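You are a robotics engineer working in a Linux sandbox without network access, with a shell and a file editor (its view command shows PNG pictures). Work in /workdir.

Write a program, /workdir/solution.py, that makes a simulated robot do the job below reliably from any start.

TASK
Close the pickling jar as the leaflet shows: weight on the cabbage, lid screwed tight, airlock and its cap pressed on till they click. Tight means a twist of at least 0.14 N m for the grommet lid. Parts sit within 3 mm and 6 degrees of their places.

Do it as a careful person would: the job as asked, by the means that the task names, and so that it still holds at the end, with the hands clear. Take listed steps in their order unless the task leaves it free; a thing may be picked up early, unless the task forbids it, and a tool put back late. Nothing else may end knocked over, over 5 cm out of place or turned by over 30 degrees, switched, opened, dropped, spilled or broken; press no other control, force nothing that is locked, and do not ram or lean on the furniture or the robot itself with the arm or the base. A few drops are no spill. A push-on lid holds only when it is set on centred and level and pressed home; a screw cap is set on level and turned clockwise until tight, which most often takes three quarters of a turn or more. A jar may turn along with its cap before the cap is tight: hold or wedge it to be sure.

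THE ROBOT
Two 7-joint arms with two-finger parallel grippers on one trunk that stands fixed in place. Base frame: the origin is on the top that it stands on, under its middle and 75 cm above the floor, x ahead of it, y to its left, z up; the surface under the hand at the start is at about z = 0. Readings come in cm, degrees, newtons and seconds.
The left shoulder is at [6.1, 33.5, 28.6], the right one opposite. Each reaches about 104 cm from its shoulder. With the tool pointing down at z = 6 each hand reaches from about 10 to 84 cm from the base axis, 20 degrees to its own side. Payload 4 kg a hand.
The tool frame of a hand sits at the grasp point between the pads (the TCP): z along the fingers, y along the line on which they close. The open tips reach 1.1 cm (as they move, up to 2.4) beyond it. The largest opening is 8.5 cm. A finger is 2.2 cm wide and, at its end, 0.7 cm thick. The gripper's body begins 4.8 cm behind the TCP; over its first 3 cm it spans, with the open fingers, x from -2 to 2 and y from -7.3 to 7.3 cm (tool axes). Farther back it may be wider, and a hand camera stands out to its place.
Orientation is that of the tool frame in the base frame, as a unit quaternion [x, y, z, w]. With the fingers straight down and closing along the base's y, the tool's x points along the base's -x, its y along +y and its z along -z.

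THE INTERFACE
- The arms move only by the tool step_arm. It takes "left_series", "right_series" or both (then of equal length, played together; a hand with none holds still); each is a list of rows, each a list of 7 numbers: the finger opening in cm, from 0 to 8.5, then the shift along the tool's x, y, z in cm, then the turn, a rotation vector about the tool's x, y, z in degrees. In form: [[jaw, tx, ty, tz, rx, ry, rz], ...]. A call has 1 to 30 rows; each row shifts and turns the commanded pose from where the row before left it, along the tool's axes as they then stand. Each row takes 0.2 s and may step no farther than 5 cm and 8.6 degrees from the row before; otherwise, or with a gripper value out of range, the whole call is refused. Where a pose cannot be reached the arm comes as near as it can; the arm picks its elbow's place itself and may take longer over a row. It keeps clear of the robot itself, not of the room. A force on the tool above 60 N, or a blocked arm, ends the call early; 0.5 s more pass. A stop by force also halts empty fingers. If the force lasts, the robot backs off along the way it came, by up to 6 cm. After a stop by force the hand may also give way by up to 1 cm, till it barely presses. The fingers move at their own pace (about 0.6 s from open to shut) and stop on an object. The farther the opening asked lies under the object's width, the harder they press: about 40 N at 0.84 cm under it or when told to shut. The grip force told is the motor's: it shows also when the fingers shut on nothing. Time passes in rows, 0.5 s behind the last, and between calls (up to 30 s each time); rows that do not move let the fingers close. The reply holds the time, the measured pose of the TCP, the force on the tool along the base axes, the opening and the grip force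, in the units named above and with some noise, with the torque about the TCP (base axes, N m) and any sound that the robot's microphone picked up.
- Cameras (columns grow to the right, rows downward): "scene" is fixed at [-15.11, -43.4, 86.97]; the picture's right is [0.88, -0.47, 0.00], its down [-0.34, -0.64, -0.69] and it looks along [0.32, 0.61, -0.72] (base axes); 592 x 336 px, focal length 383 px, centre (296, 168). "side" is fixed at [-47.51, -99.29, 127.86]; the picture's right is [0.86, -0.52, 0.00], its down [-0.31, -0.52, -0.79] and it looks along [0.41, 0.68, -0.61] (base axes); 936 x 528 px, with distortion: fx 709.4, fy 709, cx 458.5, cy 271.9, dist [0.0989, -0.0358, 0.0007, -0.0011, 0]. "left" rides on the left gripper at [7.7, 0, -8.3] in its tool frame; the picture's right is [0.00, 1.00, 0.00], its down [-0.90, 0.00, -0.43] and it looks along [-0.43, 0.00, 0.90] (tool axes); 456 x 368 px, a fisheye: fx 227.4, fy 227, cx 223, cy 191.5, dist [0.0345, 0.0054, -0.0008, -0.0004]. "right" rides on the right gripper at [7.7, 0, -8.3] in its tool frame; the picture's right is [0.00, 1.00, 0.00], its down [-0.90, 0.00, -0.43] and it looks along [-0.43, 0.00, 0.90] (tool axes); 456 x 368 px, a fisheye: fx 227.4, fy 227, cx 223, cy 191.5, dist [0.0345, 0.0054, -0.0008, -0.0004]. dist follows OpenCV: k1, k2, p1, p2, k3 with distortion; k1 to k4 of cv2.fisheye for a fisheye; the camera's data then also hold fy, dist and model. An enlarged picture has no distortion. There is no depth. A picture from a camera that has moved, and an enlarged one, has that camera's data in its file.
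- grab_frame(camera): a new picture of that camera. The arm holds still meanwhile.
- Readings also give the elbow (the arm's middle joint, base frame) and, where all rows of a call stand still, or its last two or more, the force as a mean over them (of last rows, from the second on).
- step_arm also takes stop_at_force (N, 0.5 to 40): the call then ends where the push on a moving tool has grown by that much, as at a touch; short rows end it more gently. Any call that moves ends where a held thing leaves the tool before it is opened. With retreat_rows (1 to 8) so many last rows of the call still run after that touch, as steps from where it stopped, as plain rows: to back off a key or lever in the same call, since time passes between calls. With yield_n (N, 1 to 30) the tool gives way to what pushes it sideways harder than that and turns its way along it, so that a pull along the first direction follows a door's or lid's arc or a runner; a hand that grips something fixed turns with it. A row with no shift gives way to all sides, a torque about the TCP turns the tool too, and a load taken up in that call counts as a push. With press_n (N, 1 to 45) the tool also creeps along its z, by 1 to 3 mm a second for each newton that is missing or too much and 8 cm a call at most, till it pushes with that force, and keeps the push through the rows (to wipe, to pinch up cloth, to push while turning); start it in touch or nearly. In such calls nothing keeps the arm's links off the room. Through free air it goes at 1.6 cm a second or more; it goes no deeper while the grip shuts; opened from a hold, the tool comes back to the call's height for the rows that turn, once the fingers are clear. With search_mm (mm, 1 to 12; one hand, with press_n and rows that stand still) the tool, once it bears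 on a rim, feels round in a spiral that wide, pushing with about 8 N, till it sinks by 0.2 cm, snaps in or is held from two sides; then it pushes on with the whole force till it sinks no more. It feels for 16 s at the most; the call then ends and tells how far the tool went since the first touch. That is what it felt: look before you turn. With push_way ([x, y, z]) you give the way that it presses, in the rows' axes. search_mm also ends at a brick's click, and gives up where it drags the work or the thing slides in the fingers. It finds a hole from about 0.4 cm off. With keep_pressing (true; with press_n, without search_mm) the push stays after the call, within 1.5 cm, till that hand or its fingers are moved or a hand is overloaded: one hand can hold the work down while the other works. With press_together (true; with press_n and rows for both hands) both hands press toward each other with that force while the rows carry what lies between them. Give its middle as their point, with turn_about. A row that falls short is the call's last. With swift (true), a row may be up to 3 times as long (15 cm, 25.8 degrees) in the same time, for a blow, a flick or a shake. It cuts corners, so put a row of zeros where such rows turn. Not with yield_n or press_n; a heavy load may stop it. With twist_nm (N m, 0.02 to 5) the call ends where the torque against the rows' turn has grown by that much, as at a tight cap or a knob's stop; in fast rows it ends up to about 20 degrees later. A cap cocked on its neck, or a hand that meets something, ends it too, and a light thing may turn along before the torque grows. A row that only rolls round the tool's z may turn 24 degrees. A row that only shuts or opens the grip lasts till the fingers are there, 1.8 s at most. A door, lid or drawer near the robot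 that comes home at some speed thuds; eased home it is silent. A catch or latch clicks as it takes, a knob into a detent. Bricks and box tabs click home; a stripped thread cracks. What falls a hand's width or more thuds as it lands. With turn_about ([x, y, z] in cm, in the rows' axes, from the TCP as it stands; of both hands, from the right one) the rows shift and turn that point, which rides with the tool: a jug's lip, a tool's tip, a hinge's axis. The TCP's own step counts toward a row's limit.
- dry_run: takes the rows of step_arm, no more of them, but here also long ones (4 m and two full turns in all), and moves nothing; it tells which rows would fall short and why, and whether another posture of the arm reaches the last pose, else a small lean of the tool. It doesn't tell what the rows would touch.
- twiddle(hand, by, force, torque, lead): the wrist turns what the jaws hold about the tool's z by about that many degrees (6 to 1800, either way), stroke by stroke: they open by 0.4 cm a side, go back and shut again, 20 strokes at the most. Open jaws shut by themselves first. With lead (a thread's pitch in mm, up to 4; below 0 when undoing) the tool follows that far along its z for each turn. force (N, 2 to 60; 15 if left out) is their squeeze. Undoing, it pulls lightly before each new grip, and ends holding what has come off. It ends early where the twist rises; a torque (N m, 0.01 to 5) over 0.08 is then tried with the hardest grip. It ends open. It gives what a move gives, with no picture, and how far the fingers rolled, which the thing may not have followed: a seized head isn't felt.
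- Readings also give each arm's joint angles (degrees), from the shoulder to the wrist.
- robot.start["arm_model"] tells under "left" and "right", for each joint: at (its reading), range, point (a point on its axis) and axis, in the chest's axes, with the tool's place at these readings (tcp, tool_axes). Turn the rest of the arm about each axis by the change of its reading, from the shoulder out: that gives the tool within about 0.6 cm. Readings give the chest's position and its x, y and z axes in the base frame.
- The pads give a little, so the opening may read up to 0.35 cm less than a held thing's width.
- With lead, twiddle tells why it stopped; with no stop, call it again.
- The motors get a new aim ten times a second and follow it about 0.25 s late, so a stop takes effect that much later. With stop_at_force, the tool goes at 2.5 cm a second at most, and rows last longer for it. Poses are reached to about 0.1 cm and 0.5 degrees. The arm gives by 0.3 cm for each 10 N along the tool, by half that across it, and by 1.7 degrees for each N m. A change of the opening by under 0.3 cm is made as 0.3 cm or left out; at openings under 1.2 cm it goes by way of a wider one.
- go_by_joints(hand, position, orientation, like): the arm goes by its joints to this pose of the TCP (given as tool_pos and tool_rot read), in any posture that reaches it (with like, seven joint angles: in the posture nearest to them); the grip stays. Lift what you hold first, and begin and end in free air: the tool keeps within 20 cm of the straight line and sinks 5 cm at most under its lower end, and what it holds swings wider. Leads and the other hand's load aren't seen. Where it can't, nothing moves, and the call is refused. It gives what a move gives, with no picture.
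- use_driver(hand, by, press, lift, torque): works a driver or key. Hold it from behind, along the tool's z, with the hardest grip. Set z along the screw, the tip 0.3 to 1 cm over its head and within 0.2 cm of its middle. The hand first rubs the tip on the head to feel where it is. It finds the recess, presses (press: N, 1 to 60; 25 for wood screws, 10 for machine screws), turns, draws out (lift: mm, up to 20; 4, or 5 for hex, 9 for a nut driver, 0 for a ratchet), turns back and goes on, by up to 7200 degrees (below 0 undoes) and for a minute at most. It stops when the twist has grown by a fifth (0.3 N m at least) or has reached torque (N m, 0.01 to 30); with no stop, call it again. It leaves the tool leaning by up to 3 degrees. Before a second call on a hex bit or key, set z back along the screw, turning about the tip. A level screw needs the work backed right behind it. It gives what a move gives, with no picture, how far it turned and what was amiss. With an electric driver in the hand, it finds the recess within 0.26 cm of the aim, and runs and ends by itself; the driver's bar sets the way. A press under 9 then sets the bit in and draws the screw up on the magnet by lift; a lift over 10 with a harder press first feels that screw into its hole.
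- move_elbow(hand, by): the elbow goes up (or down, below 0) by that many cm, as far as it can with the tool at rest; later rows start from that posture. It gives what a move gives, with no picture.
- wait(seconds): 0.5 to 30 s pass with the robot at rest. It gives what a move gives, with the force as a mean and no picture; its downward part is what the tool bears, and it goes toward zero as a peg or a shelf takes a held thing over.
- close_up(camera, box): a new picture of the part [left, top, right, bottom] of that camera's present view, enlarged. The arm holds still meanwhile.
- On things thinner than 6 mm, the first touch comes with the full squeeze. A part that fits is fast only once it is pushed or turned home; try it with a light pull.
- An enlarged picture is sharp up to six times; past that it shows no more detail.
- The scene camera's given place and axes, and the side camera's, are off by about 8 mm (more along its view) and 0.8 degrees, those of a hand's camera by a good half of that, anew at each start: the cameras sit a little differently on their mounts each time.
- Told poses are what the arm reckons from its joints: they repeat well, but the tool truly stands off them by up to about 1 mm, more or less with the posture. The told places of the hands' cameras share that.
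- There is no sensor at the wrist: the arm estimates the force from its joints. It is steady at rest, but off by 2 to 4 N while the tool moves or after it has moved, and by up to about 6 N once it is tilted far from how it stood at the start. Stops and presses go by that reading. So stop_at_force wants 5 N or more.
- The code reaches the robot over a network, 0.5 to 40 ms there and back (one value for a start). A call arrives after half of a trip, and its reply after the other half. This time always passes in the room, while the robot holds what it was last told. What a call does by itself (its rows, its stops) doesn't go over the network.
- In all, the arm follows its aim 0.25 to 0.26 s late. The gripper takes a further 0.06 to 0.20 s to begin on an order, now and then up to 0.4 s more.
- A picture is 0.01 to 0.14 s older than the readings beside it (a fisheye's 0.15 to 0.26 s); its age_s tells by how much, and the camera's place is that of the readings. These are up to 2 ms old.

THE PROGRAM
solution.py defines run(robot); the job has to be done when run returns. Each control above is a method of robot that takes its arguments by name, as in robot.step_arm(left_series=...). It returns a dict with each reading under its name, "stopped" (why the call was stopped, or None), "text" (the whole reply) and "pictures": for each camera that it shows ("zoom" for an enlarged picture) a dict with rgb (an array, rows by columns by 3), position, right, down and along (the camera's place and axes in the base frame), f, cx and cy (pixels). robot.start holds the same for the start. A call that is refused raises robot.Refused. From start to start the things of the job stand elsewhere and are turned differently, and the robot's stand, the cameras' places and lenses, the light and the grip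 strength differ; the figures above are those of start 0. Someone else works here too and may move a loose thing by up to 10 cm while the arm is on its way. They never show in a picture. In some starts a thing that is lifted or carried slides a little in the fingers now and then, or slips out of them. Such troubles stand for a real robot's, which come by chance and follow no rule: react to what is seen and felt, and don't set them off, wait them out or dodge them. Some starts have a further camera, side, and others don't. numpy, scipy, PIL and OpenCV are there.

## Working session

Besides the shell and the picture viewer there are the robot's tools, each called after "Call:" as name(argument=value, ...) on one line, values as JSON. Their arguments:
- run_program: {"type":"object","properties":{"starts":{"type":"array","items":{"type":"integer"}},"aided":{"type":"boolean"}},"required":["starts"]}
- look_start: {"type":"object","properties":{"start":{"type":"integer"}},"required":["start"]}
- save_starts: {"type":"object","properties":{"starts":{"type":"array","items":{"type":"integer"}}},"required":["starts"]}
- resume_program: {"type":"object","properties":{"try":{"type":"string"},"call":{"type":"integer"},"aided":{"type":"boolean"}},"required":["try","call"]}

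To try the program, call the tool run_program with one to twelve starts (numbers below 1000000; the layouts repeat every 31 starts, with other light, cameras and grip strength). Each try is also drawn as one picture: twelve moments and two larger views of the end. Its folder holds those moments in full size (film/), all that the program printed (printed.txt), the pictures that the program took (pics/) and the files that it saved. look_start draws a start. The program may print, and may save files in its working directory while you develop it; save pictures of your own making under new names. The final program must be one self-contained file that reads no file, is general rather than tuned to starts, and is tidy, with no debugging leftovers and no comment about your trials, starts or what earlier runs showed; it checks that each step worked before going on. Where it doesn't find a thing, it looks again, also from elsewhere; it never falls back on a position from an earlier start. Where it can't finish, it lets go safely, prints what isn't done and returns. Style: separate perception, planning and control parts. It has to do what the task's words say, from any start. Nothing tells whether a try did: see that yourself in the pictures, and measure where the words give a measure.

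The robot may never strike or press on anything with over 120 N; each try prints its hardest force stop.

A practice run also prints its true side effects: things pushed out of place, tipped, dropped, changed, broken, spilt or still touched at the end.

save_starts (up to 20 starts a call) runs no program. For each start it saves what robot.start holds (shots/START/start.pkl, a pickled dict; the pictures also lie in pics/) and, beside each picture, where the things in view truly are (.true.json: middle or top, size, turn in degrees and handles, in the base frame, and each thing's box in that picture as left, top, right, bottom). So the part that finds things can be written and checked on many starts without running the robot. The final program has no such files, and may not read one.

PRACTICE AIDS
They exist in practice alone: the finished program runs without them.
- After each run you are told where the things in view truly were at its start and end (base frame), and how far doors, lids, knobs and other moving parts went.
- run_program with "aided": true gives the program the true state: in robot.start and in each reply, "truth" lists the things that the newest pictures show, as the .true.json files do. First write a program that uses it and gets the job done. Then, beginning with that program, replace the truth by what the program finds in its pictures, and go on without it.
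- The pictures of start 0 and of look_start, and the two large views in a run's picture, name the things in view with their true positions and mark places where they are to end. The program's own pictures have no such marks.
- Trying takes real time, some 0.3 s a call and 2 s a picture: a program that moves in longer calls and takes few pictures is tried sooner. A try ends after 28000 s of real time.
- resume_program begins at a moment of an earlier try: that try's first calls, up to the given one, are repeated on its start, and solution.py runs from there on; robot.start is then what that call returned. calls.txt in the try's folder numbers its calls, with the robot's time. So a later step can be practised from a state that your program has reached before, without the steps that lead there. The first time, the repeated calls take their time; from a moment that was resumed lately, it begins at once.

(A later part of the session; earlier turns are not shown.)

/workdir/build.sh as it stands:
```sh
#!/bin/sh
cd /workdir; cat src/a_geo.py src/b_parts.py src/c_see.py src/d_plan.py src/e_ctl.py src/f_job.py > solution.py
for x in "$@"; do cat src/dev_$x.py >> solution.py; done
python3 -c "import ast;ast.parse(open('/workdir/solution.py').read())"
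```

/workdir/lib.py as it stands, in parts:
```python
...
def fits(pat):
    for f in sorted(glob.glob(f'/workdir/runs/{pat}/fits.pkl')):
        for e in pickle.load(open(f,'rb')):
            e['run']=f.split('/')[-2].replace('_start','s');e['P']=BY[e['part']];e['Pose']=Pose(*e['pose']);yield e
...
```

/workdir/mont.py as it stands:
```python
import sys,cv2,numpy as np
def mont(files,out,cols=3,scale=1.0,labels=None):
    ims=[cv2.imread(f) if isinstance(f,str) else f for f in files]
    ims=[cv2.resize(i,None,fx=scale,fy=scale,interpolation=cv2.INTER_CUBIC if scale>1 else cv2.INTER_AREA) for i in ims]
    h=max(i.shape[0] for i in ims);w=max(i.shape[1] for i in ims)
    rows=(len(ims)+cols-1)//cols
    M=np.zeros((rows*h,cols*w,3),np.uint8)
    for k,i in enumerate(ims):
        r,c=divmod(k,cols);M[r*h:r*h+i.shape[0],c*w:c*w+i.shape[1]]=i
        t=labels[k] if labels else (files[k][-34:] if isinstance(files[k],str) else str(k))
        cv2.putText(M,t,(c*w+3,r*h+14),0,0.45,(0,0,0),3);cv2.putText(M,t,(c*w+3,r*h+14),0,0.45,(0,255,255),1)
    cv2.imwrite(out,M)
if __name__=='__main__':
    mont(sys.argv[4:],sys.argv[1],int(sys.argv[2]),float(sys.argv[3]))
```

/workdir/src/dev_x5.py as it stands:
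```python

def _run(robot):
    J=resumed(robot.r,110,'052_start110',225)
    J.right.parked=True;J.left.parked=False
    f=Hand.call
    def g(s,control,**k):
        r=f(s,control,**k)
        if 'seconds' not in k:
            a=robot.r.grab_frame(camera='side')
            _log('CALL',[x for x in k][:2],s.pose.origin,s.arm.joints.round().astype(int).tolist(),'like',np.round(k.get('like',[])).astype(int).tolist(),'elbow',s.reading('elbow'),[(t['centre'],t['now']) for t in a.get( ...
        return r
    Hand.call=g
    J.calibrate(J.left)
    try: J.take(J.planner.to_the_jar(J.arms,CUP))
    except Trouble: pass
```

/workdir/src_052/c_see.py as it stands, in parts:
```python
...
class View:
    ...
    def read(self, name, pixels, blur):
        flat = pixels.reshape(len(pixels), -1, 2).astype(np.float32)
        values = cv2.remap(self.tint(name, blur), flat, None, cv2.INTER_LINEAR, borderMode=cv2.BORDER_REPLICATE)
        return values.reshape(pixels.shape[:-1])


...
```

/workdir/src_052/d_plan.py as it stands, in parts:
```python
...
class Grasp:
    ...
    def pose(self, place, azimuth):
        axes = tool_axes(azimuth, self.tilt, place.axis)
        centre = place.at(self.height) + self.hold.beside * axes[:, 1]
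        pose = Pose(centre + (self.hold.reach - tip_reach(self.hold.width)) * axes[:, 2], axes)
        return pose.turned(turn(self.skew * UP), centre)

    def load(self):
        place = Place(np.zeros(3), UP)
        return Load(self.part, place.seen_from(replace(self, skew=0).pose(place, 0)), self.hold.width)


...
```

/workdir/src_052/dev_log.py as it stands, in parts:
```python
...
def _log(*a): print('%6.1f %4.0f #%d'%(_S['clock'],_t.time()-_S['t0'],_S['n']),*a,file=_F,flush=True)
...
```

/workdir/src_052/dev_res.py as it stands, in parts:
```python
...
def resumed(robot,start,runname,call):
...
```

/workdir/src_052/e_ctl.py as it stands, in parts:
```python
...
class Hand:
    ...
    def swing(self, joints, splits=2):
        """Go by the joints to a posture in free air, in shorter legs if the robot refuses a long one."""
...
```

```bash
cd /workdir; cut -c1-260 runs/057*/log.txt
```

```text
 406.6    3 #1 CALL ['hand', 'position'] [ 25.21 -31.24  34.54] [77, 46, -4, 31, 14, 92, 134] like [78, 47, 0, 30, 11, 92, 136] elbow [13.28  3.42 57.6 ] []
 408.3    5 #3 CALL ['left_series'] [ 25.53 -32.12  25.53] [77, 47, -2, 46, 12, 77, 132] like [] elbow [13.29  2.88 57.08] []
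 409.4    7 #5    fit see lid q1.00 s0.76 [ 22.31 -38.09  13.26] t0.0 err [ 0.31 -0.19 -0.04] true tilt 0 offjar [0. 0.] l [77, 48, -2, 46, 12, 77, 132]
 411.4   10 #6 CALL ['left_series'] [ 25.26 -30.94  34.53] [77, 46, -3, 31, 13, 93, 135] like [] elbow [13.18  3.4  57.59] []
 415.3   14 #7 CALL ['hand', 'position'] [ 18.55 -17.24  35.31] [79, 30, 1, 58, 4, 93, 74] like [79, 30, 0, 58, 5, 94, 74] elbow [10.5  12.41 65.  ] []
 416.2   16 #9 CALL ['left_series'] [ 18.77 -17.18  35.3 ] [79, 30, 1, 58, 4, 93, 74] like [] elbow [10.6  12.4  65.01] []
 417.3   17 #11    fit see lid q1.00 s0.74 [ 22.12 -37.86  13.23] t0.0 err [ 0.12  0.04 -0.07] true tilt 0 offjar [0. 0.] l [79, 30, 1, 58, 4, 93, 74]
 424.5   24 #12 CALL ['hand', 'position'] [ 21.33 -23.74  34.32] [76, 41, 2, 40, -1, 99, -42] like [75, 41, 0, 39, 0, 99, -43] elbow [13.41  6.3  60.2 ] []
 426.1   26 #14 CALL ['left_series'] [ 21.41 -23.79  23.25] [75, 42, 1, 59, -1, 79, -42] like [] elbow [13.59  6.09 60.  ] []
 427.2   28 #16    fit see lid q1.00 s0.71 [ 21.54 -37.8   13.24] t0.1 err [-0.46  0.1  -0.06] true tilt 0 offjar [0. 0.] l [75, 42, 1, 59, -1, 79, -42]
 429.1   31 #17 CALL ['left_series'] [ 21.5  -23.77  34.26] [75, 41, 1, 39, -1, 99, -42] like [] elbow [13.69  6.32 60.19] []
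 431.8   34 #18 CALL ['hand', 'position'] [ 17.81 -27.62  34.53] [87, 45, 1, 34, 14, 100, -81] like [86, 45, 0, 35, 15, 99, -81] elbow [ 8.28  3.29 58.3 ] []
 432.9   36 #20 CALL ['left_series'] [ 17.92 -27.49  33.73] [87, 44, 1, 38, 14, 96, -82] like [] elbow [ 8.3   4.12 59.11] []
 434.0   38 #22    fit see lid q1.00 s0.79 [ 21.58 -37.96  13.06] t0.1 err [-0.42 -0.07 -0.24] true tilt 0 offjar [0. 0.] l [87, 44, 1, 38, 14, 96, -82]
 435.1   40 #23 CALL ['left_series'] [ 17.88 -27.5   34.56] [87, 44, 1, 36, 14, 98, -81] like [] elbow [ 8.29  3.9  58.88] []
 438.6   44 #24 CALL ['hand', 'position'] [ 21.99 -38.04  34.72] [68, 40, -1, 52, -23, 62, -136] like [68, 39, 0, 52, -24, 62, -135] elbow [16.59  8.3  61.01] []
 439.8   46 #26 CALL ['left_series'] [ 22.02 -38.15  29.79] [67, 40, -3, 60, -24, 53, -131] like [] elbow [17.12  8.19 60.7 ] []
 440.9   47 #28    fit see lid q0.99 s0.76 [ 22.04 -38.33  13.41] t0.1 err [ 0.04 -0.43  0.11] true tilt 0 offjar [0. 0.] l [67, 40, -3, 60, -24, 53, -131]
 440.9   47 #28   calib [-0.14 -0.33 -0.2  -0.04  0.33 -0.49] [0.02 0.03 0.03 0.01 0.01]
 440.9   50 #28  pickups airlock cup deliveries 3s [('left', 3.5, 90, 0, 7.2), ('right', 3.5, 99, 0, 10.6), ('right', 3.5, 99, 0, 10.9)]
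 444.9   54 #29 CALL ['left_series'] [ 22.06 -38.12  34.84] [68, 39, -1, 53, -23, 61, -135] like [] elbow [16.61  8.49 61.21] []
 446.4   56 #30 CALL ['left_series'] [ 22.04 -38.11  34.75] [68, 39, -1, 53, -23, 61, -135] like [] elbow [16.61  8.49 61.21] []
 447.2   58 #31 CALL ['left_series'] [ 22.05 -38.08  35.52] [68, 39, -1, 52, -23, 62, -135] like [] elbow [16.5  8.6 61.2] []
 456.1   66 #32 CALL ['hand', 'position'] [19.41 -9.35 35.22] [70, 18, -4, 77, 1, 85, 27] like [72, 18, 0, 77, 0, 85, 28] elbow [10.99 21.11 68.6 ] [([40.6, 19.8, 19.6], -94.2)]
 458.6   69 #34 CALL ['left_series'] [19.56 -9.23 12.26] [70, 31, -3, 103, 2, 46, 26] like [] elbow [13.9  13.11 64.8 ] [([40.6, 19.8, 19.6], -94.2)]
 459.7   71 #36    fit see airlock cup q1.00 s0.85 [19.86 -6.84  2.86] t90.3 err [ 0.02 -0.08  0.04] true tilt 90 l [70, 30, -3, 103, 2, 46, 26]
 459.7   71 #36 TROUBLE the airlock cup is not quite where it was seen
 459.7   71 #36 END
```

```bash
cd /workdir; python3 - <<'EOF'
s=open('src/dev_x5.py').read()
s=s.replace("        return r\n","        if _S['n']>=31: raise SystemError\n        return r\n").replace("camera='side'","camera='scene'")
open('src/dev_x5.py','w').write(s)
EOF
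./build.sh log res x5
```

```text
(no output)
```

Call:
resume_program(try="052_start110", call=225, aided=true)

```text
start 110: the program ran to its end; ended at 447 s after 47 calls; force stops 0; side effects: none; picture: runs/058_start110/film.png
truly, at the start (base frame, cm): pickling jar middle [22.0, -38.0, 7.8], turned -90.0 degrees; pickle weight middle [32.9, -55.3, 2.9], turned 179.0 degrees; float bell middle [16.2, -25.7, 3.7], turned -18.0 degrees; grommet lid middle [27.0, -21.0, 2.9], turned -18.0 degrees; airlock cup middle [19.1, -11.1, 2.8], turned 88.0 degrees; vent cap middle [11.0, -56.5, 1.8], turned 108.0 degrees; bean jug middle [47.0, -67.1, 4.3], turned -90.0 degrees; nutcracker lever middle [40.8, 20.0, 19.6], turned to -95.0 degrees (shut -95.0, open 0.0); pickling leaflet middle [53.3, -37.7, 13.3], turned -87.0 degrees; masa ball middle [50.1, -10.1, 3.3]; pastry dough middle [57.0, 4.0, 3.3]; butter churn crank middle [72.0, 23.1, 23.7], turned to -0.0 degrees (shut 0.0, open 360.0); masa ball middle [59.1, -11.1, 3.3]; pastry board middle [57.0, 0.0, 0.8], turned 180.0 degrees; pickling board middle [25.5, -37.0, 2.1], turned -90.0 degrees; scrap cup middle [55.0, 19.5, 3.0], turned 180.0 degrees
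truly, at the end (base frame, cm): pickling jar middle [22.0, -37.9, 7.8], turned -90.0 degrees; pickle weight middle [22.1, -37.9, 12.1], turned -72.0 degrees; float bell middle [16.2, -25.7, 3.7], turned -18.0 degrees; grommet lid middle [22.0, -37.9, 15.1], turned 112.0 degrees; airlock cup middle [19.1, -11.1, 2.8], turned 89.0 degrees; vent cap middle [11.0, -56.5, 1.8], turned 108.0 degrees; pickling board middle [25.5, -37.0, 2.1], turned -90.0 degrees; pickling leaflet middle [53.3, -37.7, 13.3], turned -87.0 degrees
truly, parts that move: nutcracker lever turns from -95 (shut) to 0 (open) degrees: -95 at the start, -95 to -95 on the way, -95 at the end; butter churn crank turns from 0 (shut) to 360 (open) degrees: -0 at the start, -0 to -0 on the way, -0 at the end
```

```bash
cd /workdir; grep CALL runs/058*/log.txt | cut -c1-260
```

```text
 406.6    2 #1 CALL ['hand', 'position'] [ 25.21 -31.24  34.53] [77, 46, -4, 31, 14, 92, 134] like [78, 47, 0, 30, 11, 92, 136] elbow [13.28  3.42 57.6 ] []
 408.2    4 #3 CALL ['left_series'] [ 25.55 -32.14  25.48] [77, 48, -2, 45, 12, 77, 132] like [] elbow [13.29  2.88 56.98] []
 411.6    8 #6 CALL ['left_series'] [ 25.31 -30.95  34.55] [77, 47, -2, 31, 12, 93, 135] like [] elbow [13.2   3.3  57.51] []
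 415.5   11 #7 CALL ['hand', 'position'] [ 18.59 -17.18  35.27] [78, 30, 0, 58, 5, 93, 74] like [79, 30, 0, 58, 5, 94, 74] elbow [10.78 12.5  64.99] []
 416.3   12 #9 CALL ['left_series'] [ 18.73 -17.25  35.35] [78, 30, 0, 58, 5, 94, 74] like [] elbow [10.8  12.4  65.01] []
 424.5   18 #12 CALL ['hand', 'position'] [ 21.34 -23.74  34.27] [75, 41, 1, 40, 0, 99, -42] like [75, 41, 0, 39, 0, 99, -43] elbow [13.71  6.4  60.3 ] []
 426.1   20 #14 CALL ['left_series'] [ 21.46 -23.73  23.4 ] [74, 42, 0, 58, 0, 80, -42] like [] elbow [13.99  6.09 60.  ] []
 429.1   23 #17 CALL ['left_series'] [ 21.42 -23.68  34.23] [75, 42, 0, 39, 0, 100, -42] like [] elbow [13.91  6.31 60.11] []
 431.8   26 #18 CALL ['hand', 'position'] [ 17.8  -27.61  34.51] [86, 45, 0, 34, 15, 99, -81] like [86, 45, 0, 35, 15, 99, -81] elbow [ 8.41  3.5  58.5 ] []
 432.9   27 #20 CALL ['left_series'] [ 17.94 -27.56  33.69] [86, 44, 0, 37, 15, 97, -82] like [] elbow [ 8.5   3.8  58.71] []
 435.1   30 #23 CALL ['left_series'] [ 17.92 -27.59  34.54] [86, 44, 0, 35, 15, 99, -81] like [] elbow [ 8.49  3.6  58.58] []
 438.6   33 #24 CALL ['hand', 'position'] [ 22.03 -38.05  34.79] [68, 39, 0, 52, -24, 62, -135] like [68, 39, 0, 52, -24, 62, -135] elbow [16.29  8.4  61.11] []
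 439.8   35 #26 CALL ['left_series'] [ 21.98 -38.08  29.72] [68, 40, -1, 60, -26, 54, -131] like [] elbow [16.92  7.99 60.6 ] []
 444.5   42 #29 CALL ['left_series'] [ 21.94 -38.08  34.67] [68, 40, 0, 52, -24, 62, -135] like [] elbow [16.38  8.21 61.  ] []
 445.9   43 #30 CALL ['left_series'] [ 21.96 -38.1   34.75] [68, 40, 0, 52, -24, 62, -135] like [] elbow [16.38  8.21 61.  ] []
 446.7   44 #31 CALL ['left_series'] [ 21.95 -38.09  35.51] [68, 40, 0, 50, -24, 64, -136] like [] elbow [16.38  8.21 61.  ] []
```

```bash
cd /workdir; ls runs/058*/film runs/057*/film; python3 mont.py v/m.png 3 0.8 runs/057*/film/0[89]* runs/057*/film/1*
```

```text
runs/057_start110/film:
00_405s.png
01_405s.png
02_427s.png
03_427s.png
04_427s.png
05_427s.png
06_456s.png
07_456s.png
08_456s.png
09_456s.png
10_460s.png
11_460s.png

runs/058_start110/film:
00_405s.png
01_408s.png
02_412s.png
03_416s.png
04_425s.png
05_429s.png
06_432s.png
07_435s.png
08_439s.png
09_445s.png
10_446s.png
11_447s.png
```

```bash
cd /workdir; cat > src/dev_x5.py <<'EOF'

def _run(robot):
    J=resumed(robot.r,110,'052_start110',225)
    h=J.left
    def show(tag):
        a=robot.r.grab_frame(camera='left')
        _log(tag,h.pose.origin,h.arm.joints.round().astype(int).tolist(),[(t['centre'],t['now']) for t in a.get('truth',[]) if 'lever' in t['name']])
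    A,B=np.array([68,40,0,50,-24,64,-136.]),np.array([72,18,0,77,0,85,28.])
    h.swing(B);show('B')
    for s in (.75,.5,.25,0,.25,.5,.75,1):
        h.swing(A+s*(B-A));show(s)
    h.swing(A);show('A');h.swing(B);show('B');print(h.reply['text'])
EOF
./build.sh log res x5
```

```text
(no output)
```

Call:
resume_program(try="052_start110", call=225, aided=true)

```text
start 110: the program ran to its end; ended at 452 s after 22 calls; force stops 0; side effects: none; picture: runs/059_start110/film.png
truly, at the start (base frame, cm): pickling jar middle [22.0, -38.0, 7.8], turned -90.0 degrees; pickle weight middle [32.9, -55.3, 2.9], turned 179.0 degrees; float bell middle [16.2, -25.7, 3.7], turned -18.0 degrees; grommet lid middle [27.0, -21.0, 2.9], turned -18.0 degrees; airlock cup middle [19.1, -11.1, 2.8], turned 88.0 degrees; vent cap middle [11.0, -56.5, 1.8], turned 108.0 degrees; bean jug middle [47.0, -67.1, 4.3], turned -90.0 degrees; nutcracker lever middle [40.8, 20.0, 19.6], turned to -95.0 degrees (shut -95.0, open 0.0); pickling leaflet middle [53.3, -37.7, 13.3], turned -87.0 degrees; masa ball middle [50.1, -10.1, 3.3]; pastry dough middle [57.0, 4.0, 3.3]; butter churn crank middle [72.0, 23.1, 23.7], turned to -0.0 degrees (shut 0.0, open 360.0); masa ball middle [59.1, -11.1, 3.3]; pastry board middle [57.0, 0.0, 0.8], turned 180.0 degrees; pickling board middle [25.5, -37.0, 2.1], turned -90.0 degrees; scrap cup middle [55.0, 19.5, 3.0], turned 180.0 degrees
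truly, at the end (base frame, cm): pickling jar middle [22.0, -37.9, 7.8], turned -90.0 degrees; pickle weight middle [22.1, -37.9, 12.1], turned -72.0 degrees; float bell middle [16.2, -25.7, 3.7], turned -18.0 degrees; grommet lid middle [22.0, -37.9, 15.1], turned 112.0 degrees; airlock cup middle [19.1, -11.1, 2.8], turned 89.0 degrees; vent cap middle [11.0, -56.5, 1.8], turned 108.0 degrees; nutcracker lever middle [40.6, 19.8, 19.6], turned to -94.2 degrees (shut -95.0, open 0.0); masa ball middle [50.1, -10.1, 3.3]; pickling board middle [25.5, -37.0, 2.1], turned -90.0 degrees
truly, parts that move: nutcracker lever turns from -95 (shut) to 0 (open) degrees: -95 at the start, -95 to -94.2 on the way, -94.2 at the end; butter churn crank turns from 0 (shut) to 360 (open) degrees: -0 at the start, -0 to -0 on the way, -0 at the end
clock: 452.1
left_tool_pos: [19.61, -9.16, 34.85]
left_tool_rot: [-0.643, 0.766, 0.001, 0.001]
left_wrist_force: [0.7, -0.5, -1.8]
left_torque: [0.0, 0.14, -0.08]
left_gripper_width: 8.52
left_finger_force: 0.1
left_joint angles: [69.0, 18.2, -4.2, 76.9, 1.4, 85.1, 26.8]
left_elbow: [11.19, 20.91, 68.6]
right_tool_pos: [22.09, -65.97, 50.0]
right_tool_rot: [0.0, 1.0, 0.0, 0.0]
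right_wrist_force: [0.7, 0.0, -0.1]
right_torque: [-0.16, 0.1, 0.06]
right_gripper_width: 6.6
right_finger_force: 0.1
right_joint angles: [-60.1, 9.7, 5.5, 60.0, -1.0, 110.3, -114.8]
right_elbow: [9.11, -39.49, 70.04]
chest position: [-0.0, -0.01, 28.58]
chest axes: [[1.0, 0.0, 0.0], [0.0, 1.0, 0.0], [0.0, 0.0, 1.0]]
```

```bash
cd /workdir; cat runs/059*/log.txt | cut -c1-260
```

```text
 411.5    6 #1 B [19.6  -9.16 34.89] [72, 18, 0, 77, 0, 85, 28] [([40.6, 19.8, 19.6], -94.2)]
 414.4    9 #2 0.75 [ 19.68 -16.93  34.51] [71, 24, 0, 70, -6, 80, -13] [([40.6, 19.8, 19.6], -94.2)]
 417.2   11 #3 0.5 [ 20.09 -24.44  34.43] [71, 29, 1, 63, -12, 75, -54] []
 420.0   14 #4 0.25 [ 21.06 -31.53  34.77] [69, 34, 0, 57, -18, 69, -95] []
 422.9   17 #5 0 [ 22.42 -38.07  35.36] [69, 40, 2, 50, -26, 64, -135] []
 425.7   20 #6 0.25 [ 21.09 -31.54  34.84] [68, 35, -1, 56, -17, 70, -96] []
 428.5   23 #7 0.5 [ 20.12 -24.42  34.51] [69, 29, -2, 63, -11, 74, -55] []
 431.4   25 #8 0.75 [ 19.7  -16.91  34.47] [70, 24, -2, 70, -5, 79, -14] [([40.6, 19.8, 19.6], -94.2)]
 434.2   28 #9 1 [19.53 -9.17 34.88] [71, 18, -2, 77, 1, 85, 27] [([40.6, 19.8, 19.6], -94.2)]
 443.2   36 #10 A [ 22.4  -38.14  35.4 ] [68, 40, 0, 50, -24, 64, -136] []
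 452.1   42 #11 B [19.61 -9.16 34.85] [69, 18, -4, 77, 1, 85, 27] [([40.6, 19.8, 19.6], -94.2)]
 452.1   42 #11 END
```

```bash
cd /workdir; grep -v "move err" runs/052_start98/log.txt | awk '$1>100' | cut -c1-190 | grep -v "step [0-9]* {'press_n': 3}" | head -110
```

```text
 109.8  109 #50    fit see jar q0.77 s0.37 [ 27.09 -32.59   1.12] t0.1 err [ 0.29 -0.28  0.02] true tilt 0 r [77, -12, 57, 90, 10, 96, 161]
 109.8  110 #51    fit see lid q0.99 s0.82 [ 36.61 -19.72   1.1 ] t0.1 err [ 0.1  -0.22 -0.  ] true tilt 0 r [77, -12, 57, 90, 10, 96, 161]
 109.8  112 #52    fit see weight q1.00 s0.89 [ 33.   -46.15   1.1 ] t0.1 err [ 0.6  -0.34  0.  ] true tilt 0 r [77, -12, 57, 90, 10, 96, 161]
 109.8  117 #53    fit see airlock cup q0.98 s0.67 [ 21.77 -14.11   2.93] t91.1 err [ 0.12 -0.51  0.04] true tilt 91 r [77, -12, 57, 90, 10, 96, 161]
 109.8  121 #54    fit see float bell q1.00 s0.87 [ 19.59 -54.14   1.1 ] t0.2 err [ 0.69 -0.53  0.  ] true tilt 0 r [77, -12, 57, 90, 10, 96, 161]
 109.8  123 #55    fit see vent cap q1.00 s0.96 [ 27.52 -54.77   1.1 ] t0.0 err [ 0.72 -0.47  0.  ] true tilt 0 r [77, -12, 57, 90, 10, 96, 161]
 120.1  130 #60    fit see jar q0.96 s0.65 [ 26.97 -32.47   1.12] t0.1 err [ 0.16 -0.16  0.02] true tilt 0 r [7, -5, 1, 132, 0, 54, 84]
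 120.1  130 #60 STEP weight
 120.1  131 #60  pickups weight deliveries 1s [('right', 1.8, 0, 0, 3.9), ('right', 1.8, 0, 0, 3.9), ('right', 1.8, 0, 0, 4.0)]
 133.3  143 #68    fit see weight q1.00 s0.83 [ 32.44 -45.87   1.1 ] t0.0 err [ 0.04 -0.07 -0.  ] true tilt 0 r [-26, 13, 0, 132, 0, 36, -4]
 133.3  143 #68 TROUBLE the weight is not quite where it was seen
 135.6  147 #69  pickups weight deliveries 2s [('right', 1.8, 0, 0, 3.8), ('right', 1.8, 0, 0, 3.8), ('right', 1.8, 0, 0, 3.8)]
 141.1  153 #74    fit see weight q1.00 s0.82 [ 32.45 -45.84   1.09] t0.0 err [ 0.05 -0.05 -0.01] true tilt 0 r [-24, 12, 2, 132, -1, 35, -3]
 145.8  156 #77     step 12 {'stop_at_force': 6.0} [32.5, -45.82, 5.36] F [-2.0, 0.6, 1.6] T 0.02 w 3.8 
 147.1  158 #78   grip right weight 1.75 [ 32.52 -45.82   5.37]
 149.8  163 #82    fit held weight q1.00 s0.90 [ 31.87 -41.52   3.1 ] t0.7 err [ 0.09 -0.02 -0.  ] true tilt 0 r [-17, 22, 2, 137, -3, 22, -8]
 155.7  172 #86    fit see jar q0.87 s0.60 [ 26.74 -32.58   1.13] t0.1 err [-0.06 -0.26  0.03] true tilt 0 r [-23, 6, -5, 126, 0, 49, 98]
 159.1  177 #90    fit held weight q0.98 s0.86 [ 26.93 -32.5   16.43] t0.6 err [ 0.14 -0.12  0.03] true tilt 2 offjar [ 0.  -0.1] r [-15, -5, -13, 132, -2, 54, 83]
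 159.1  179 #91    fit see jar q0.92 s0.74 [ 26.86 -32.44   1.13] t0.5 err [ 0.06 -0.07  0.03] true tilt 0 r [-15, -5, -13, 132, -2, 54, 83]
 163.9  184 #93     step 16 {'stop_at_force': 6.0} [26.94, -32.46, 14.61] F [-1.6, -0.3, 1.5] T 0.09 w 1.75 
 163.9  184 #93   let go weight off -0.02 [-0.01 -0.01] tilt 0.2
 173.7  194 #101    fit see jar q0.91 s0.63 [ 26.84 -32.47   1.12] t0.2 err [ 0.02 -0.17  0.02] true tilt 0 r [-1, -12, 0, 127, 0, 64, 46]
 173.7  195 #102    fit see weight q1.00 s0.85 [ 26.91 -32.6   10.32] t0.1 err [ 0.11 -0.2   0.02] true tilt 0 offjar [ 0.  -0.1] r [-1, -12, 0, 127, 0, 64, 46]
 173.7  195 #102   checked weight [ 0.07 -0.13  0.  ]
 173.7  195 #102 STEP screw_on
 173.7  196 #102  pickups lid deliveries 1s [('right', 4.5, 0, 0, 1.8), ('right', 4.5, 0, 0, 1.9), ('right', 4.5, 0, 0, 1.9)]
 184.9  205 #109    fit see lid q1.00 s0.88 [ 36.59 -19.44   1.09] t0.0 err [ 0.09  0.06 -0.01] true tilt 0 r [23, 16, -1, 126, 1, 38, -16]
 189.8  209 #112     step 13 {'stop_at_force': 6.0} [36.68, -19.38, 5.29] F [-1.3, -0.7, 2.5] T 0.09 w 6.57 
 191.1  211 #113   grip right lid 4.52 [ 36.67 -19.38   5.3 ]
 193.8  216 #117    fit held lid q1.00 s0.79 [ 32.9  -20.95   2.98] t0.4 err [ 0.11  0.05 -0.12] true tilt 0 r [23, 24, -1, 132, 1, 24, -15]
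 198.8  223 #121    fit see jar q0.91 s0.65 [ 27.16 -32.31   1.13] t0.3 err [ 0.33 -0.03  0.03] true tilt 0 r [28, 2, 2, 130, 0, 48, -86]
 202.2  229 #125    fit held lid q1.00 s0.81 [ 27.16 -32.3   16.48] t0.1 err [ 0.05 -0.1  -0.12] true tilt 0 offjar [0.3 0.1] r [17, -6, 14, 132, 2, 53, -65]
 202.2  230 #126    fit see jar q0.82 s0.63 [ 26.89 -32.48   1.13] t0.1 err [ 0.11 -0.18  0.03] true tilt 0 r [17, -6, 14, 132, 2, 53, -65]
 205.1  234 #128     step 15 {'stop_at_force': 6.0} [27.33, -32.39, 18.69] F [-2.4, 0.7, 1.7] T -0.02 w 4.52 ['stopped in row 6 (right hand): the force on the tool changed by as much as was 
 206.3  236 #129     step 12 {'stop_at_force': 6.0} [27.34, -32.4, 18.66] F [-1.7, 0.1, 0.9] T 0.18 w 4.52 ['stopped in row 4 (right hand): the force on the tool changed by as much as was as
 211.3  247 #130     step 3 {'press_n': 10, 'search_mm': 3} [27.27, -32.61, 17.96] F [-0.4, 0.6, 0.1] T 0.06 w 4.45 ['the right tool went since the first touch: [-0.11, -0.21, -0.67]', 'stop
 211.3  247 #130   let go lid off 0.33 [-0.02 -0.2 ] tilt 0.4
 226.9  263 #139    fit see lid q1.00 s0.82 [ 27.18 -32.58  13.92] t0.1 err [ 0.09 -0.18  0.02] true tilt 0 offjar [0. 0.] r [1, -14, 2, 121, 0, 72, 46]
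 226.9  263 #139   checked lid [0. 0. 0.]
 226.9  263 #139  from_above 1s [('right', 0, 150, 1.0), ('right', 0, 150, 1.0), ('right', 0, 150, 1.1)]
 234.1  274 #146    fit see lid q1.00 s0.85 [ 27.17 -32.54  13.9 ] t0.1 err [ 0.08 -0.14  0.  ] true tilt 0 offjar [0. 0.] r [-3, -12, 2, 126, 0, 66, 65]
 239.0  278 #149     step 12 {'stop_at_force': 6.0} [27.23, -32.57, 18.04] F [-0.8, -1.1, 1.3] T 0.17 w 6.57 
 240.3  279 #150   grip right lid 4.45 [ 27.16 -32.52  18.07]
 241.8  282 #151     step 5 {'press_n': 20} [27.16, -32.53, 18.06] F [-5.3, 3.3, 18.6] T 0.11 w 4.45 
 248.2  298 #152     step 29 {'press_n': 20, 'twist_nm': 0.45} [27.22, -32.4, 17.88] F [-3.8, 3.6, 20.0] T -0.01 w 4.45 
 257.1  308 #155   stroke twist 0.00 lid z 13.76
 258.3  310 #156     step 3 {'stop_at_force': 6.0} [27.11, -32.57, 17.98] F [-1.4, -1.1, 1.2] T 0.14 w 6.5 
 259.6  312 #157   grip right lid 4.52 [ 27.18 -32.6   17.98]
 261.2  314 #158     step 5 {'press_n': 20} [27.18, -32.57, 17.88] F [-4.7, -0.7, 18.8] T 0.03 w 4.48 
 267.5  329 #159     step 29 {'press_n': 20, 'twist_nm': 0.45} [27.23, -32.41, 17.69] F [-3.9, 6.2, 17.6] T 0.11 w 4.48 
 276.4  341 #162   stroke twist 0.05 lid z 13.60
 277.6  342 #163     step 3 {'stop_at_force': 6.0} [27.15, -32.59, 17.8] F [-1.3, -0.7, 1.6] T 0.04 w 6.5 
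 278.9  344 #164   grip right lid 4.56 [ 27.18 -32.6   17.82]
 280.4  347 #165     step 5 {'press_n': 20} [27.19, -32.6, 17.82] F [-5.0, -1.9, 18.5] T 0.01 w 4.56 
 286.7  360 #166     step 29 {'press_n': 20, 'twist_nm': 0.45} [27.25, -32.46, 17.6] F [-2.9, 2.0, 17.4] T 0.11 w 4.56 
 295.9  371 #169   stroke twist 0.03 lid z 13.44
 296.8  372 #170     step 2 {'stop_at_force': 6.0} [27.17, -32.5, 17.67] F [-1.8, -1.1, 2.7] T 0.08 w 6.54 
 297.9  373 #171   grip right lid 4.6 [ 27.23 -32.53  17.68]
 299.4  376 #172     step 5 {'press_n': 20} [27.24, -32.54, 17.67] F [-2.9, -0.3, 18.6] T 0.06 w 4.6 
 305.6  389 #173     step 29 {'press_n': 20, 'twist_nm': 0.45} [27.23, -32.53, 17.28] F [-0.9, 0.5, 0.5] T -0.15 w 4.56 ['stopped in row 23 (right hand): the torque grew by the amount asked;
 306.9  392 #174     step 4 {'press_n': 20} [27.32, -32.59, 17.14] F [-3.7, -3.7, 19.6] T 0.24 w 4.52 
 314.6  402 #177   stroke twist 0.20 lid z 13.33
 315.8  403 #178     step 3 {'stop_at_force': 6.0} [27.19, -32.52, 17.64] F [-1.8, 0.6, 0.5] T 0.04 w 6.54 
 316.9  405 #179   grip right lid 4.45 [ 27.24 -32.58  17.65]
 318.4  408 #180     step 5 {'press_n': 20} [27.25, -32.59, 17.64] F [-4.6, -0.9, 18.2] T 0.24 w 4.45 
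 319.2  410 #181     step 29 {'press_n': 20, 'twist_nm': 0.45} [27.19, -32.54, 17.56] F [-1.8, -0.3, 1.5] T -0.15 w 4.48 ['stopped in row 2 (right hand): the torque grew by the amount asked;
 320.6  412 #182     step 4 {'press_n': 20} [27.27, -32.47, 17.45] F [-5.0, 2.6, 17.1] T 0.8 w 4.48 
 324.6  419 #184   stroke twist 0.81 lid z 13.33
 331.0  425 #191    fit see lid q1.00 s0.83 [ 27.34 -32.59  13.32] t0.1 err [ 0.14 -0.18  0.02] true tilt 0 offjar [0. 0.] r [-1, -13, 1, 122, 0, 71, 46]
 331.0  425 #191   checked lid [0. 0. 0.]
 331.0  425 #191 STEP airlock cup
 331.0  429 #191  pickups airlock cup deliveries 4s [('left', 3.5, 99, 0, 8.3), ('left', 3.5, 107, 0, 10.6), ('left', 3.5, -90, 0, 10.7)]
 360.8  451 #198    fit see lid q1.00 s0.84 [ 26.94 -32.23  13.4 ] t0.1 err [-0.26  0.17  0.1 ] true tilt 0 offjar [0. 0.] l [77, 49, -2, 41, 14, 81, 128]
 366.5  457 #204    fit see lid q1.00 s0.84 [ 26.9  -32.38  13.39] t0.0 err [-0.3   0.02  0.09] true tilt 0 offjar [0. 0.] l [80, 36, 1, 40, 20, 100, 102]
 377.5  466 #209    fit see lid q1.00 s0.81 [ 27.55 -32.51  13.52] t0.0 err [ 0.35 -0.11  0.22] true tilt 0 offjar [0. 0.] l [72, 40, -1, 57, 0, 83, -46]
 383.8  472 #215    fit see lid q1.00 s0.83 [ 27.56 -32.36  13.57] t0.1 err [0.36 0.04 0.27] true tilt 0 offjar [0. 0.] l [82, 37, 1, 50, 14, 91, -84]
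 390.3  477 #221    fit see lid q1.00 s0.83 [ 27.23 -31.95  13.2 ] t0.1 err [ 0.03  0.45 -0.1 ] true tilt 0 offjar [0. 0.] l [62, 35, 0, 70, -28, 50, -127]
 390.3  477 #221   calib [ 0.07  0.16  0.32 -0.11 -0.19  0.17] [0.04 0.02 0.04 0.02 0.08]
 405.2  490 #229    fit see airlock cup q1.00 s0.91 [ 21.74 -13.57   2.9 ] t90.7 err [-0.02  0.03  0.04] true tilt 91 l [69, 37, -3, 92, -1, 44, 21]
 405.2  490 #229 TROUBLE the airlock cup is not quite where it was seen
 408.0  496 #230  pickups airlock cup deliveries 5s [('left', 3.5, 90, 0, 7.2), ('left', 3.5, 99, 0, 7.9), ('left', 3.5, 99, 0, 8.2)]
 415.7  503 #235    fit see airlock cup q1.00 s0.90 [ 21.75 -13.57   2.91] t90.9 err [-0.    0.04  0.04] true tilt 91 l [71, 39, -2, 85, 1, 57, 20]
 420.9  506 #238     step 12 {'stop_at_force': 6.0} [21.52, -19.05, 4.1] F [-1.2, -0.5, 0.0] T -0.01 w 5.51 
 422.8  509 #239   grip left airlock cup 3.34 [ 21.53 -19.12   4.19]
 426.7  515 #244    fit held airlock cup q1.00 s0.86 [ 27.59 -15.53   8.73] t88.1 err [-0.03  0.08 -0.03] true tilt 88 l [67, 48, -3, 72, 3, 61, 23]
 426.7  515 #244   viewpoint lid 0.0s None
 430.9  522 #248    fit see lid q1.00 s0.80 [ 27.26 -32.41  13.32] t0.2 err [-0.05 -0.01  0.02] true tilt 0 offjar [0.1 0. ] l [75, 41, -2, 52, 1, 88, 13]
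 440.5  534 #250     swing with load True
 440.5  534 #251   REFUSED go_by_joints it found no way there; nothing moved
 440.5  535 #251     swing with load False
 440.5  535 #251   enter failed [ 26.69 -31.54  24.47]
 440.5  535 #251   viewpoint lid 0.0s None
 440.5  535 #252   REFUSED go_by_joints it found no way there; nothing moved
 445.8  542 #253     swing with load True
 452.7  551 #254     swing with load True
 452.7  551 #254     swing with load True
 456.4  557 #259    fit held airlock cup q0.98 s0.86 [ 27.42 -32.52  18.56] t1.9 err [-0.28 -0.13 -0.04] true tilt 2 offjar [ 0.6 -0.1] l [94, 51, 0, 106, -58, -75, 19]
 458.2  560 #262    fit held airlock cup q0.98 s0.86 [ 27.24 -32.36  18.82] t0.3 err [-0.26 -0.19 -0.08] true tilt 1 offjar [0.3 0.2] l [95, 52, 1, 107, -57, -77, 17]
 458.2  561 #263    fit see lid q0.00 s0.00 [ 27.26 -32.41  13.32] t0.0 err [-0.04 -0.01  0.02] true tilt 0 offjar [0.1 0. ] l [95, 52, 1, 107, -57, -77, 17]
 461.4  566 #265     step 25 {'stop_at_force': 6.0} [26.02, -31.37, 22.73] F [-3.3, -3.5, -0.9] T 0.63 w 3.34 ['stopped in row 8 (left hand): the force on the tool changed by as much as was 
 462.9  568 #266     step 22 {'stop_at_force': 6.0} [26.01, -31.38, 22.73] F [-3.1, -3.2, -1.0] T 0.53 w 3.34 ['stopped in row 5 (left hand): the force on the tool changed by as much as was 
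 468.3  580 #267     step 3 {'press_n': 10, 'search_mm': 3} [25.79, -31.44, 20.25] F [-3.7, -1.9, 0.5] T 0.55 w 3.34 ['the left tool went since the first touch: [-0.22, -0.09, -2.48]', 'stop
 470.1  583 #268     step 6 {'press_n': 12} [25.77, -31.4, 20.21] F [-5.2, 1.5, 12.4] T 0.53 w 3.34 
 471.8  586 #269     step 6 {'press_n': 18} [25.79, -31.39, 20.18] F [-6.0, 3.3, 17.5] T 0.52 w 3.34 
 473.5  590 #270     step 6 {'press_n': 24} [25.78, -31.53, 20.1] F [-6.6, 2.3, 23.2] T 0.54 w 3.38 ['heard: snap']
 473.5  590 #270   let go airlock cup off -0.08 [-0.09 -0.39] tilt 2.5
 500.5  614 #280    fit see lid q1.00 s0.78 [ 27.26 -32.39  13.32] t0.3 err [-0.05  0.01  0.02] true tilt 0 offjar [0. 0.] l [77, 40, 1, 45, -1, 94, 14]
 500.5  615 #281    fit see airlock cup q1.00 s0.89 [ 27.29 -32.42  14.33] t0.4 err [-0.04 -0.02  0.03] true tilt 0 offjar [0. 0.] l [77, 40, 1, 45, -1, 94, 14]
 500.5  615 #281   checked airlock cup [-0.   -0.03  0.  ]
 500.5  615 #281 STEP float bell
```

```bash
cd /workdir; grep "calib\|fit see lid" runs/052_start98/log.txt | awk '$1<105' | cut -c1-170; python3 - <<'EOF'
import pickle,numpy as np,glob
for r in sorted(glob.glob('runs/052_start*')):
    K=pickle.load(open(r+'/fits.pkl','rb'));last=None;out=[]
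    for e in K:
        w,j=e['all']['pickle weight'][0],e['all']['pickling jar'][0]
        if abs(w[2]-12.1)<.15:
            d=tuple(np.round(np.subtract(w,j)[:2],1).tolist())
            if d!=last: out.append((e['n'],d,tuple(j[:2])));last=d
    print(r[-8:],out)
EOF
```

```text
  37.6   36 #11    fit see lid q0.99 s0.83 [ 37.08 -19.75   1.16] t0.2 err [ 0.57 -0.25  0.06] true tilt 0 r [76, -12, 57, 90, 10, 96, 161]
  59.8   60 #21    fit see lid q1.00 s0.87 [ 36.84 -19.37   1.21] t0.3 err [0.34 0.12 0.11] true tilt 0 r [25, 19, 0, 118, 0, 43, -136]
  69.9   69 #27    fit see lid q0.99 s0.83 [ 36.43 -19.48   1.15] t0.0 err [-0.07  0.02  0.05] true tilt 0 r [12, 17, -1, 90, -11, 89, -32]
  79.4   77 #33    fit see lid q1.00 s0.86 [ 36.35 -19.59   1.17] t0.3 err [-0.16 -0.08  0.07] true tilt 0 r [20, 16, 0, 123, 1, 41, 48]
  89.6   86 #39    fit see lid q1.00 s0.91 [ 36.77 -19.84   1.2 ] t0.3 err [ 0.26 -0.34  0.1 ] true tilt 0 r [13, 18, -2, 103, -9, 72, 147]
  99.4   95 #45    fit see lid q1.00 s0.81 [ 36.53 -19.5    1.26] t0.3 err [ 0.02 -0.    0.16] true tilt 0 r [50, 25, -1, 114, 35, 64, 40]
  99.4   95 #45   calib [ 0.23 -0.15  0.07  0.16  0.02 -1.02] [0.03 0.07 0.03 0.07 0.08]
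start100 [(93, (0.0, 0.0), (22.0, 2.0)), (129, (0.1, -0.1), (22.0, 2.0)), (359, (0.0, 0.0), (22.2, 2.2))]
start101 [(100, (0.0, 0.0), (22.0, -3.0)), (136, (0.1, -0.1), (22.1, -3.0))]
start102 [(94, (0.0, -0.1), (22.0, -38.0)), (174, (0.0, -0.2), (21.9, -38.0))]
start103 [(98, (0.0, -0.1), (26.9, -23.4)), (134, (0.0, 0.0), (26.9, -23.5)), (178, (0.0, -0.1), (27.0, -23.3)), (215, (0.0, 0.0), (27.0, -23.4)), (237, (0.0, -0.1), (27.0, -23.3))]
start104 [(103, (0.0, -0.1), (27.0, -33.0))]
start106 [(132, (0.0, 0.0), (22.0, -3.0)), (168, (-0.1, 0.0), (22.0, -3.0)), (220, (0.0, 0.1), (22.0, -2.8)), (270, (0.0, 0.0), (22.0, -2.7)), (358, (-0.1, 0.1), (22.0, -2.8))]
start110 [(117, (0.2, -0.2), (22.0, -38.0)), (141, (0.1, 0.0), (22.0, -38.0)), (177, (0.0, 0.0), (22.0, -38.0)), (221, (0.1, 0.0), (22.0, -37.9))]
_start95 [(101, (0.0, 0.0), (22.0, -3.0)), (137, (0.1, -0.1), (22.0, -3.0)), (181, (0.0, 0.0), (22.0, -2.9))]
_start96 [(115, (0.1, 0.0), (22.0, 2.0))]
_start97 [(101, (-0.1, 0.1), (22.0, -38.0)), (137, (0.0, 0.1), (22.0, -38.0)), (181, (-0.1, 0.1), (22.1, -37.9))]
_start98 [(101, (0.0, -0.1), (26.8, -32.3)), (139, (0.1, -0.2), (27.1, -32.4)), (191, (0.2, -0.2), (27.2, -32.4)), (280, (0.1, -0.2), (27.3, -32.4)), (395, (0.1, -0.3), (27.3, -32.4))]
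_start99 [(104, (0.0, -0.1), (26.9, -32.7)), (140, (0.1, 0.0), (26.9, -32.7)), (192, (0.0, -0.1), (27.0, -32.6)), (265, (0.1, -0.1), (27.0, -32.6))]
```

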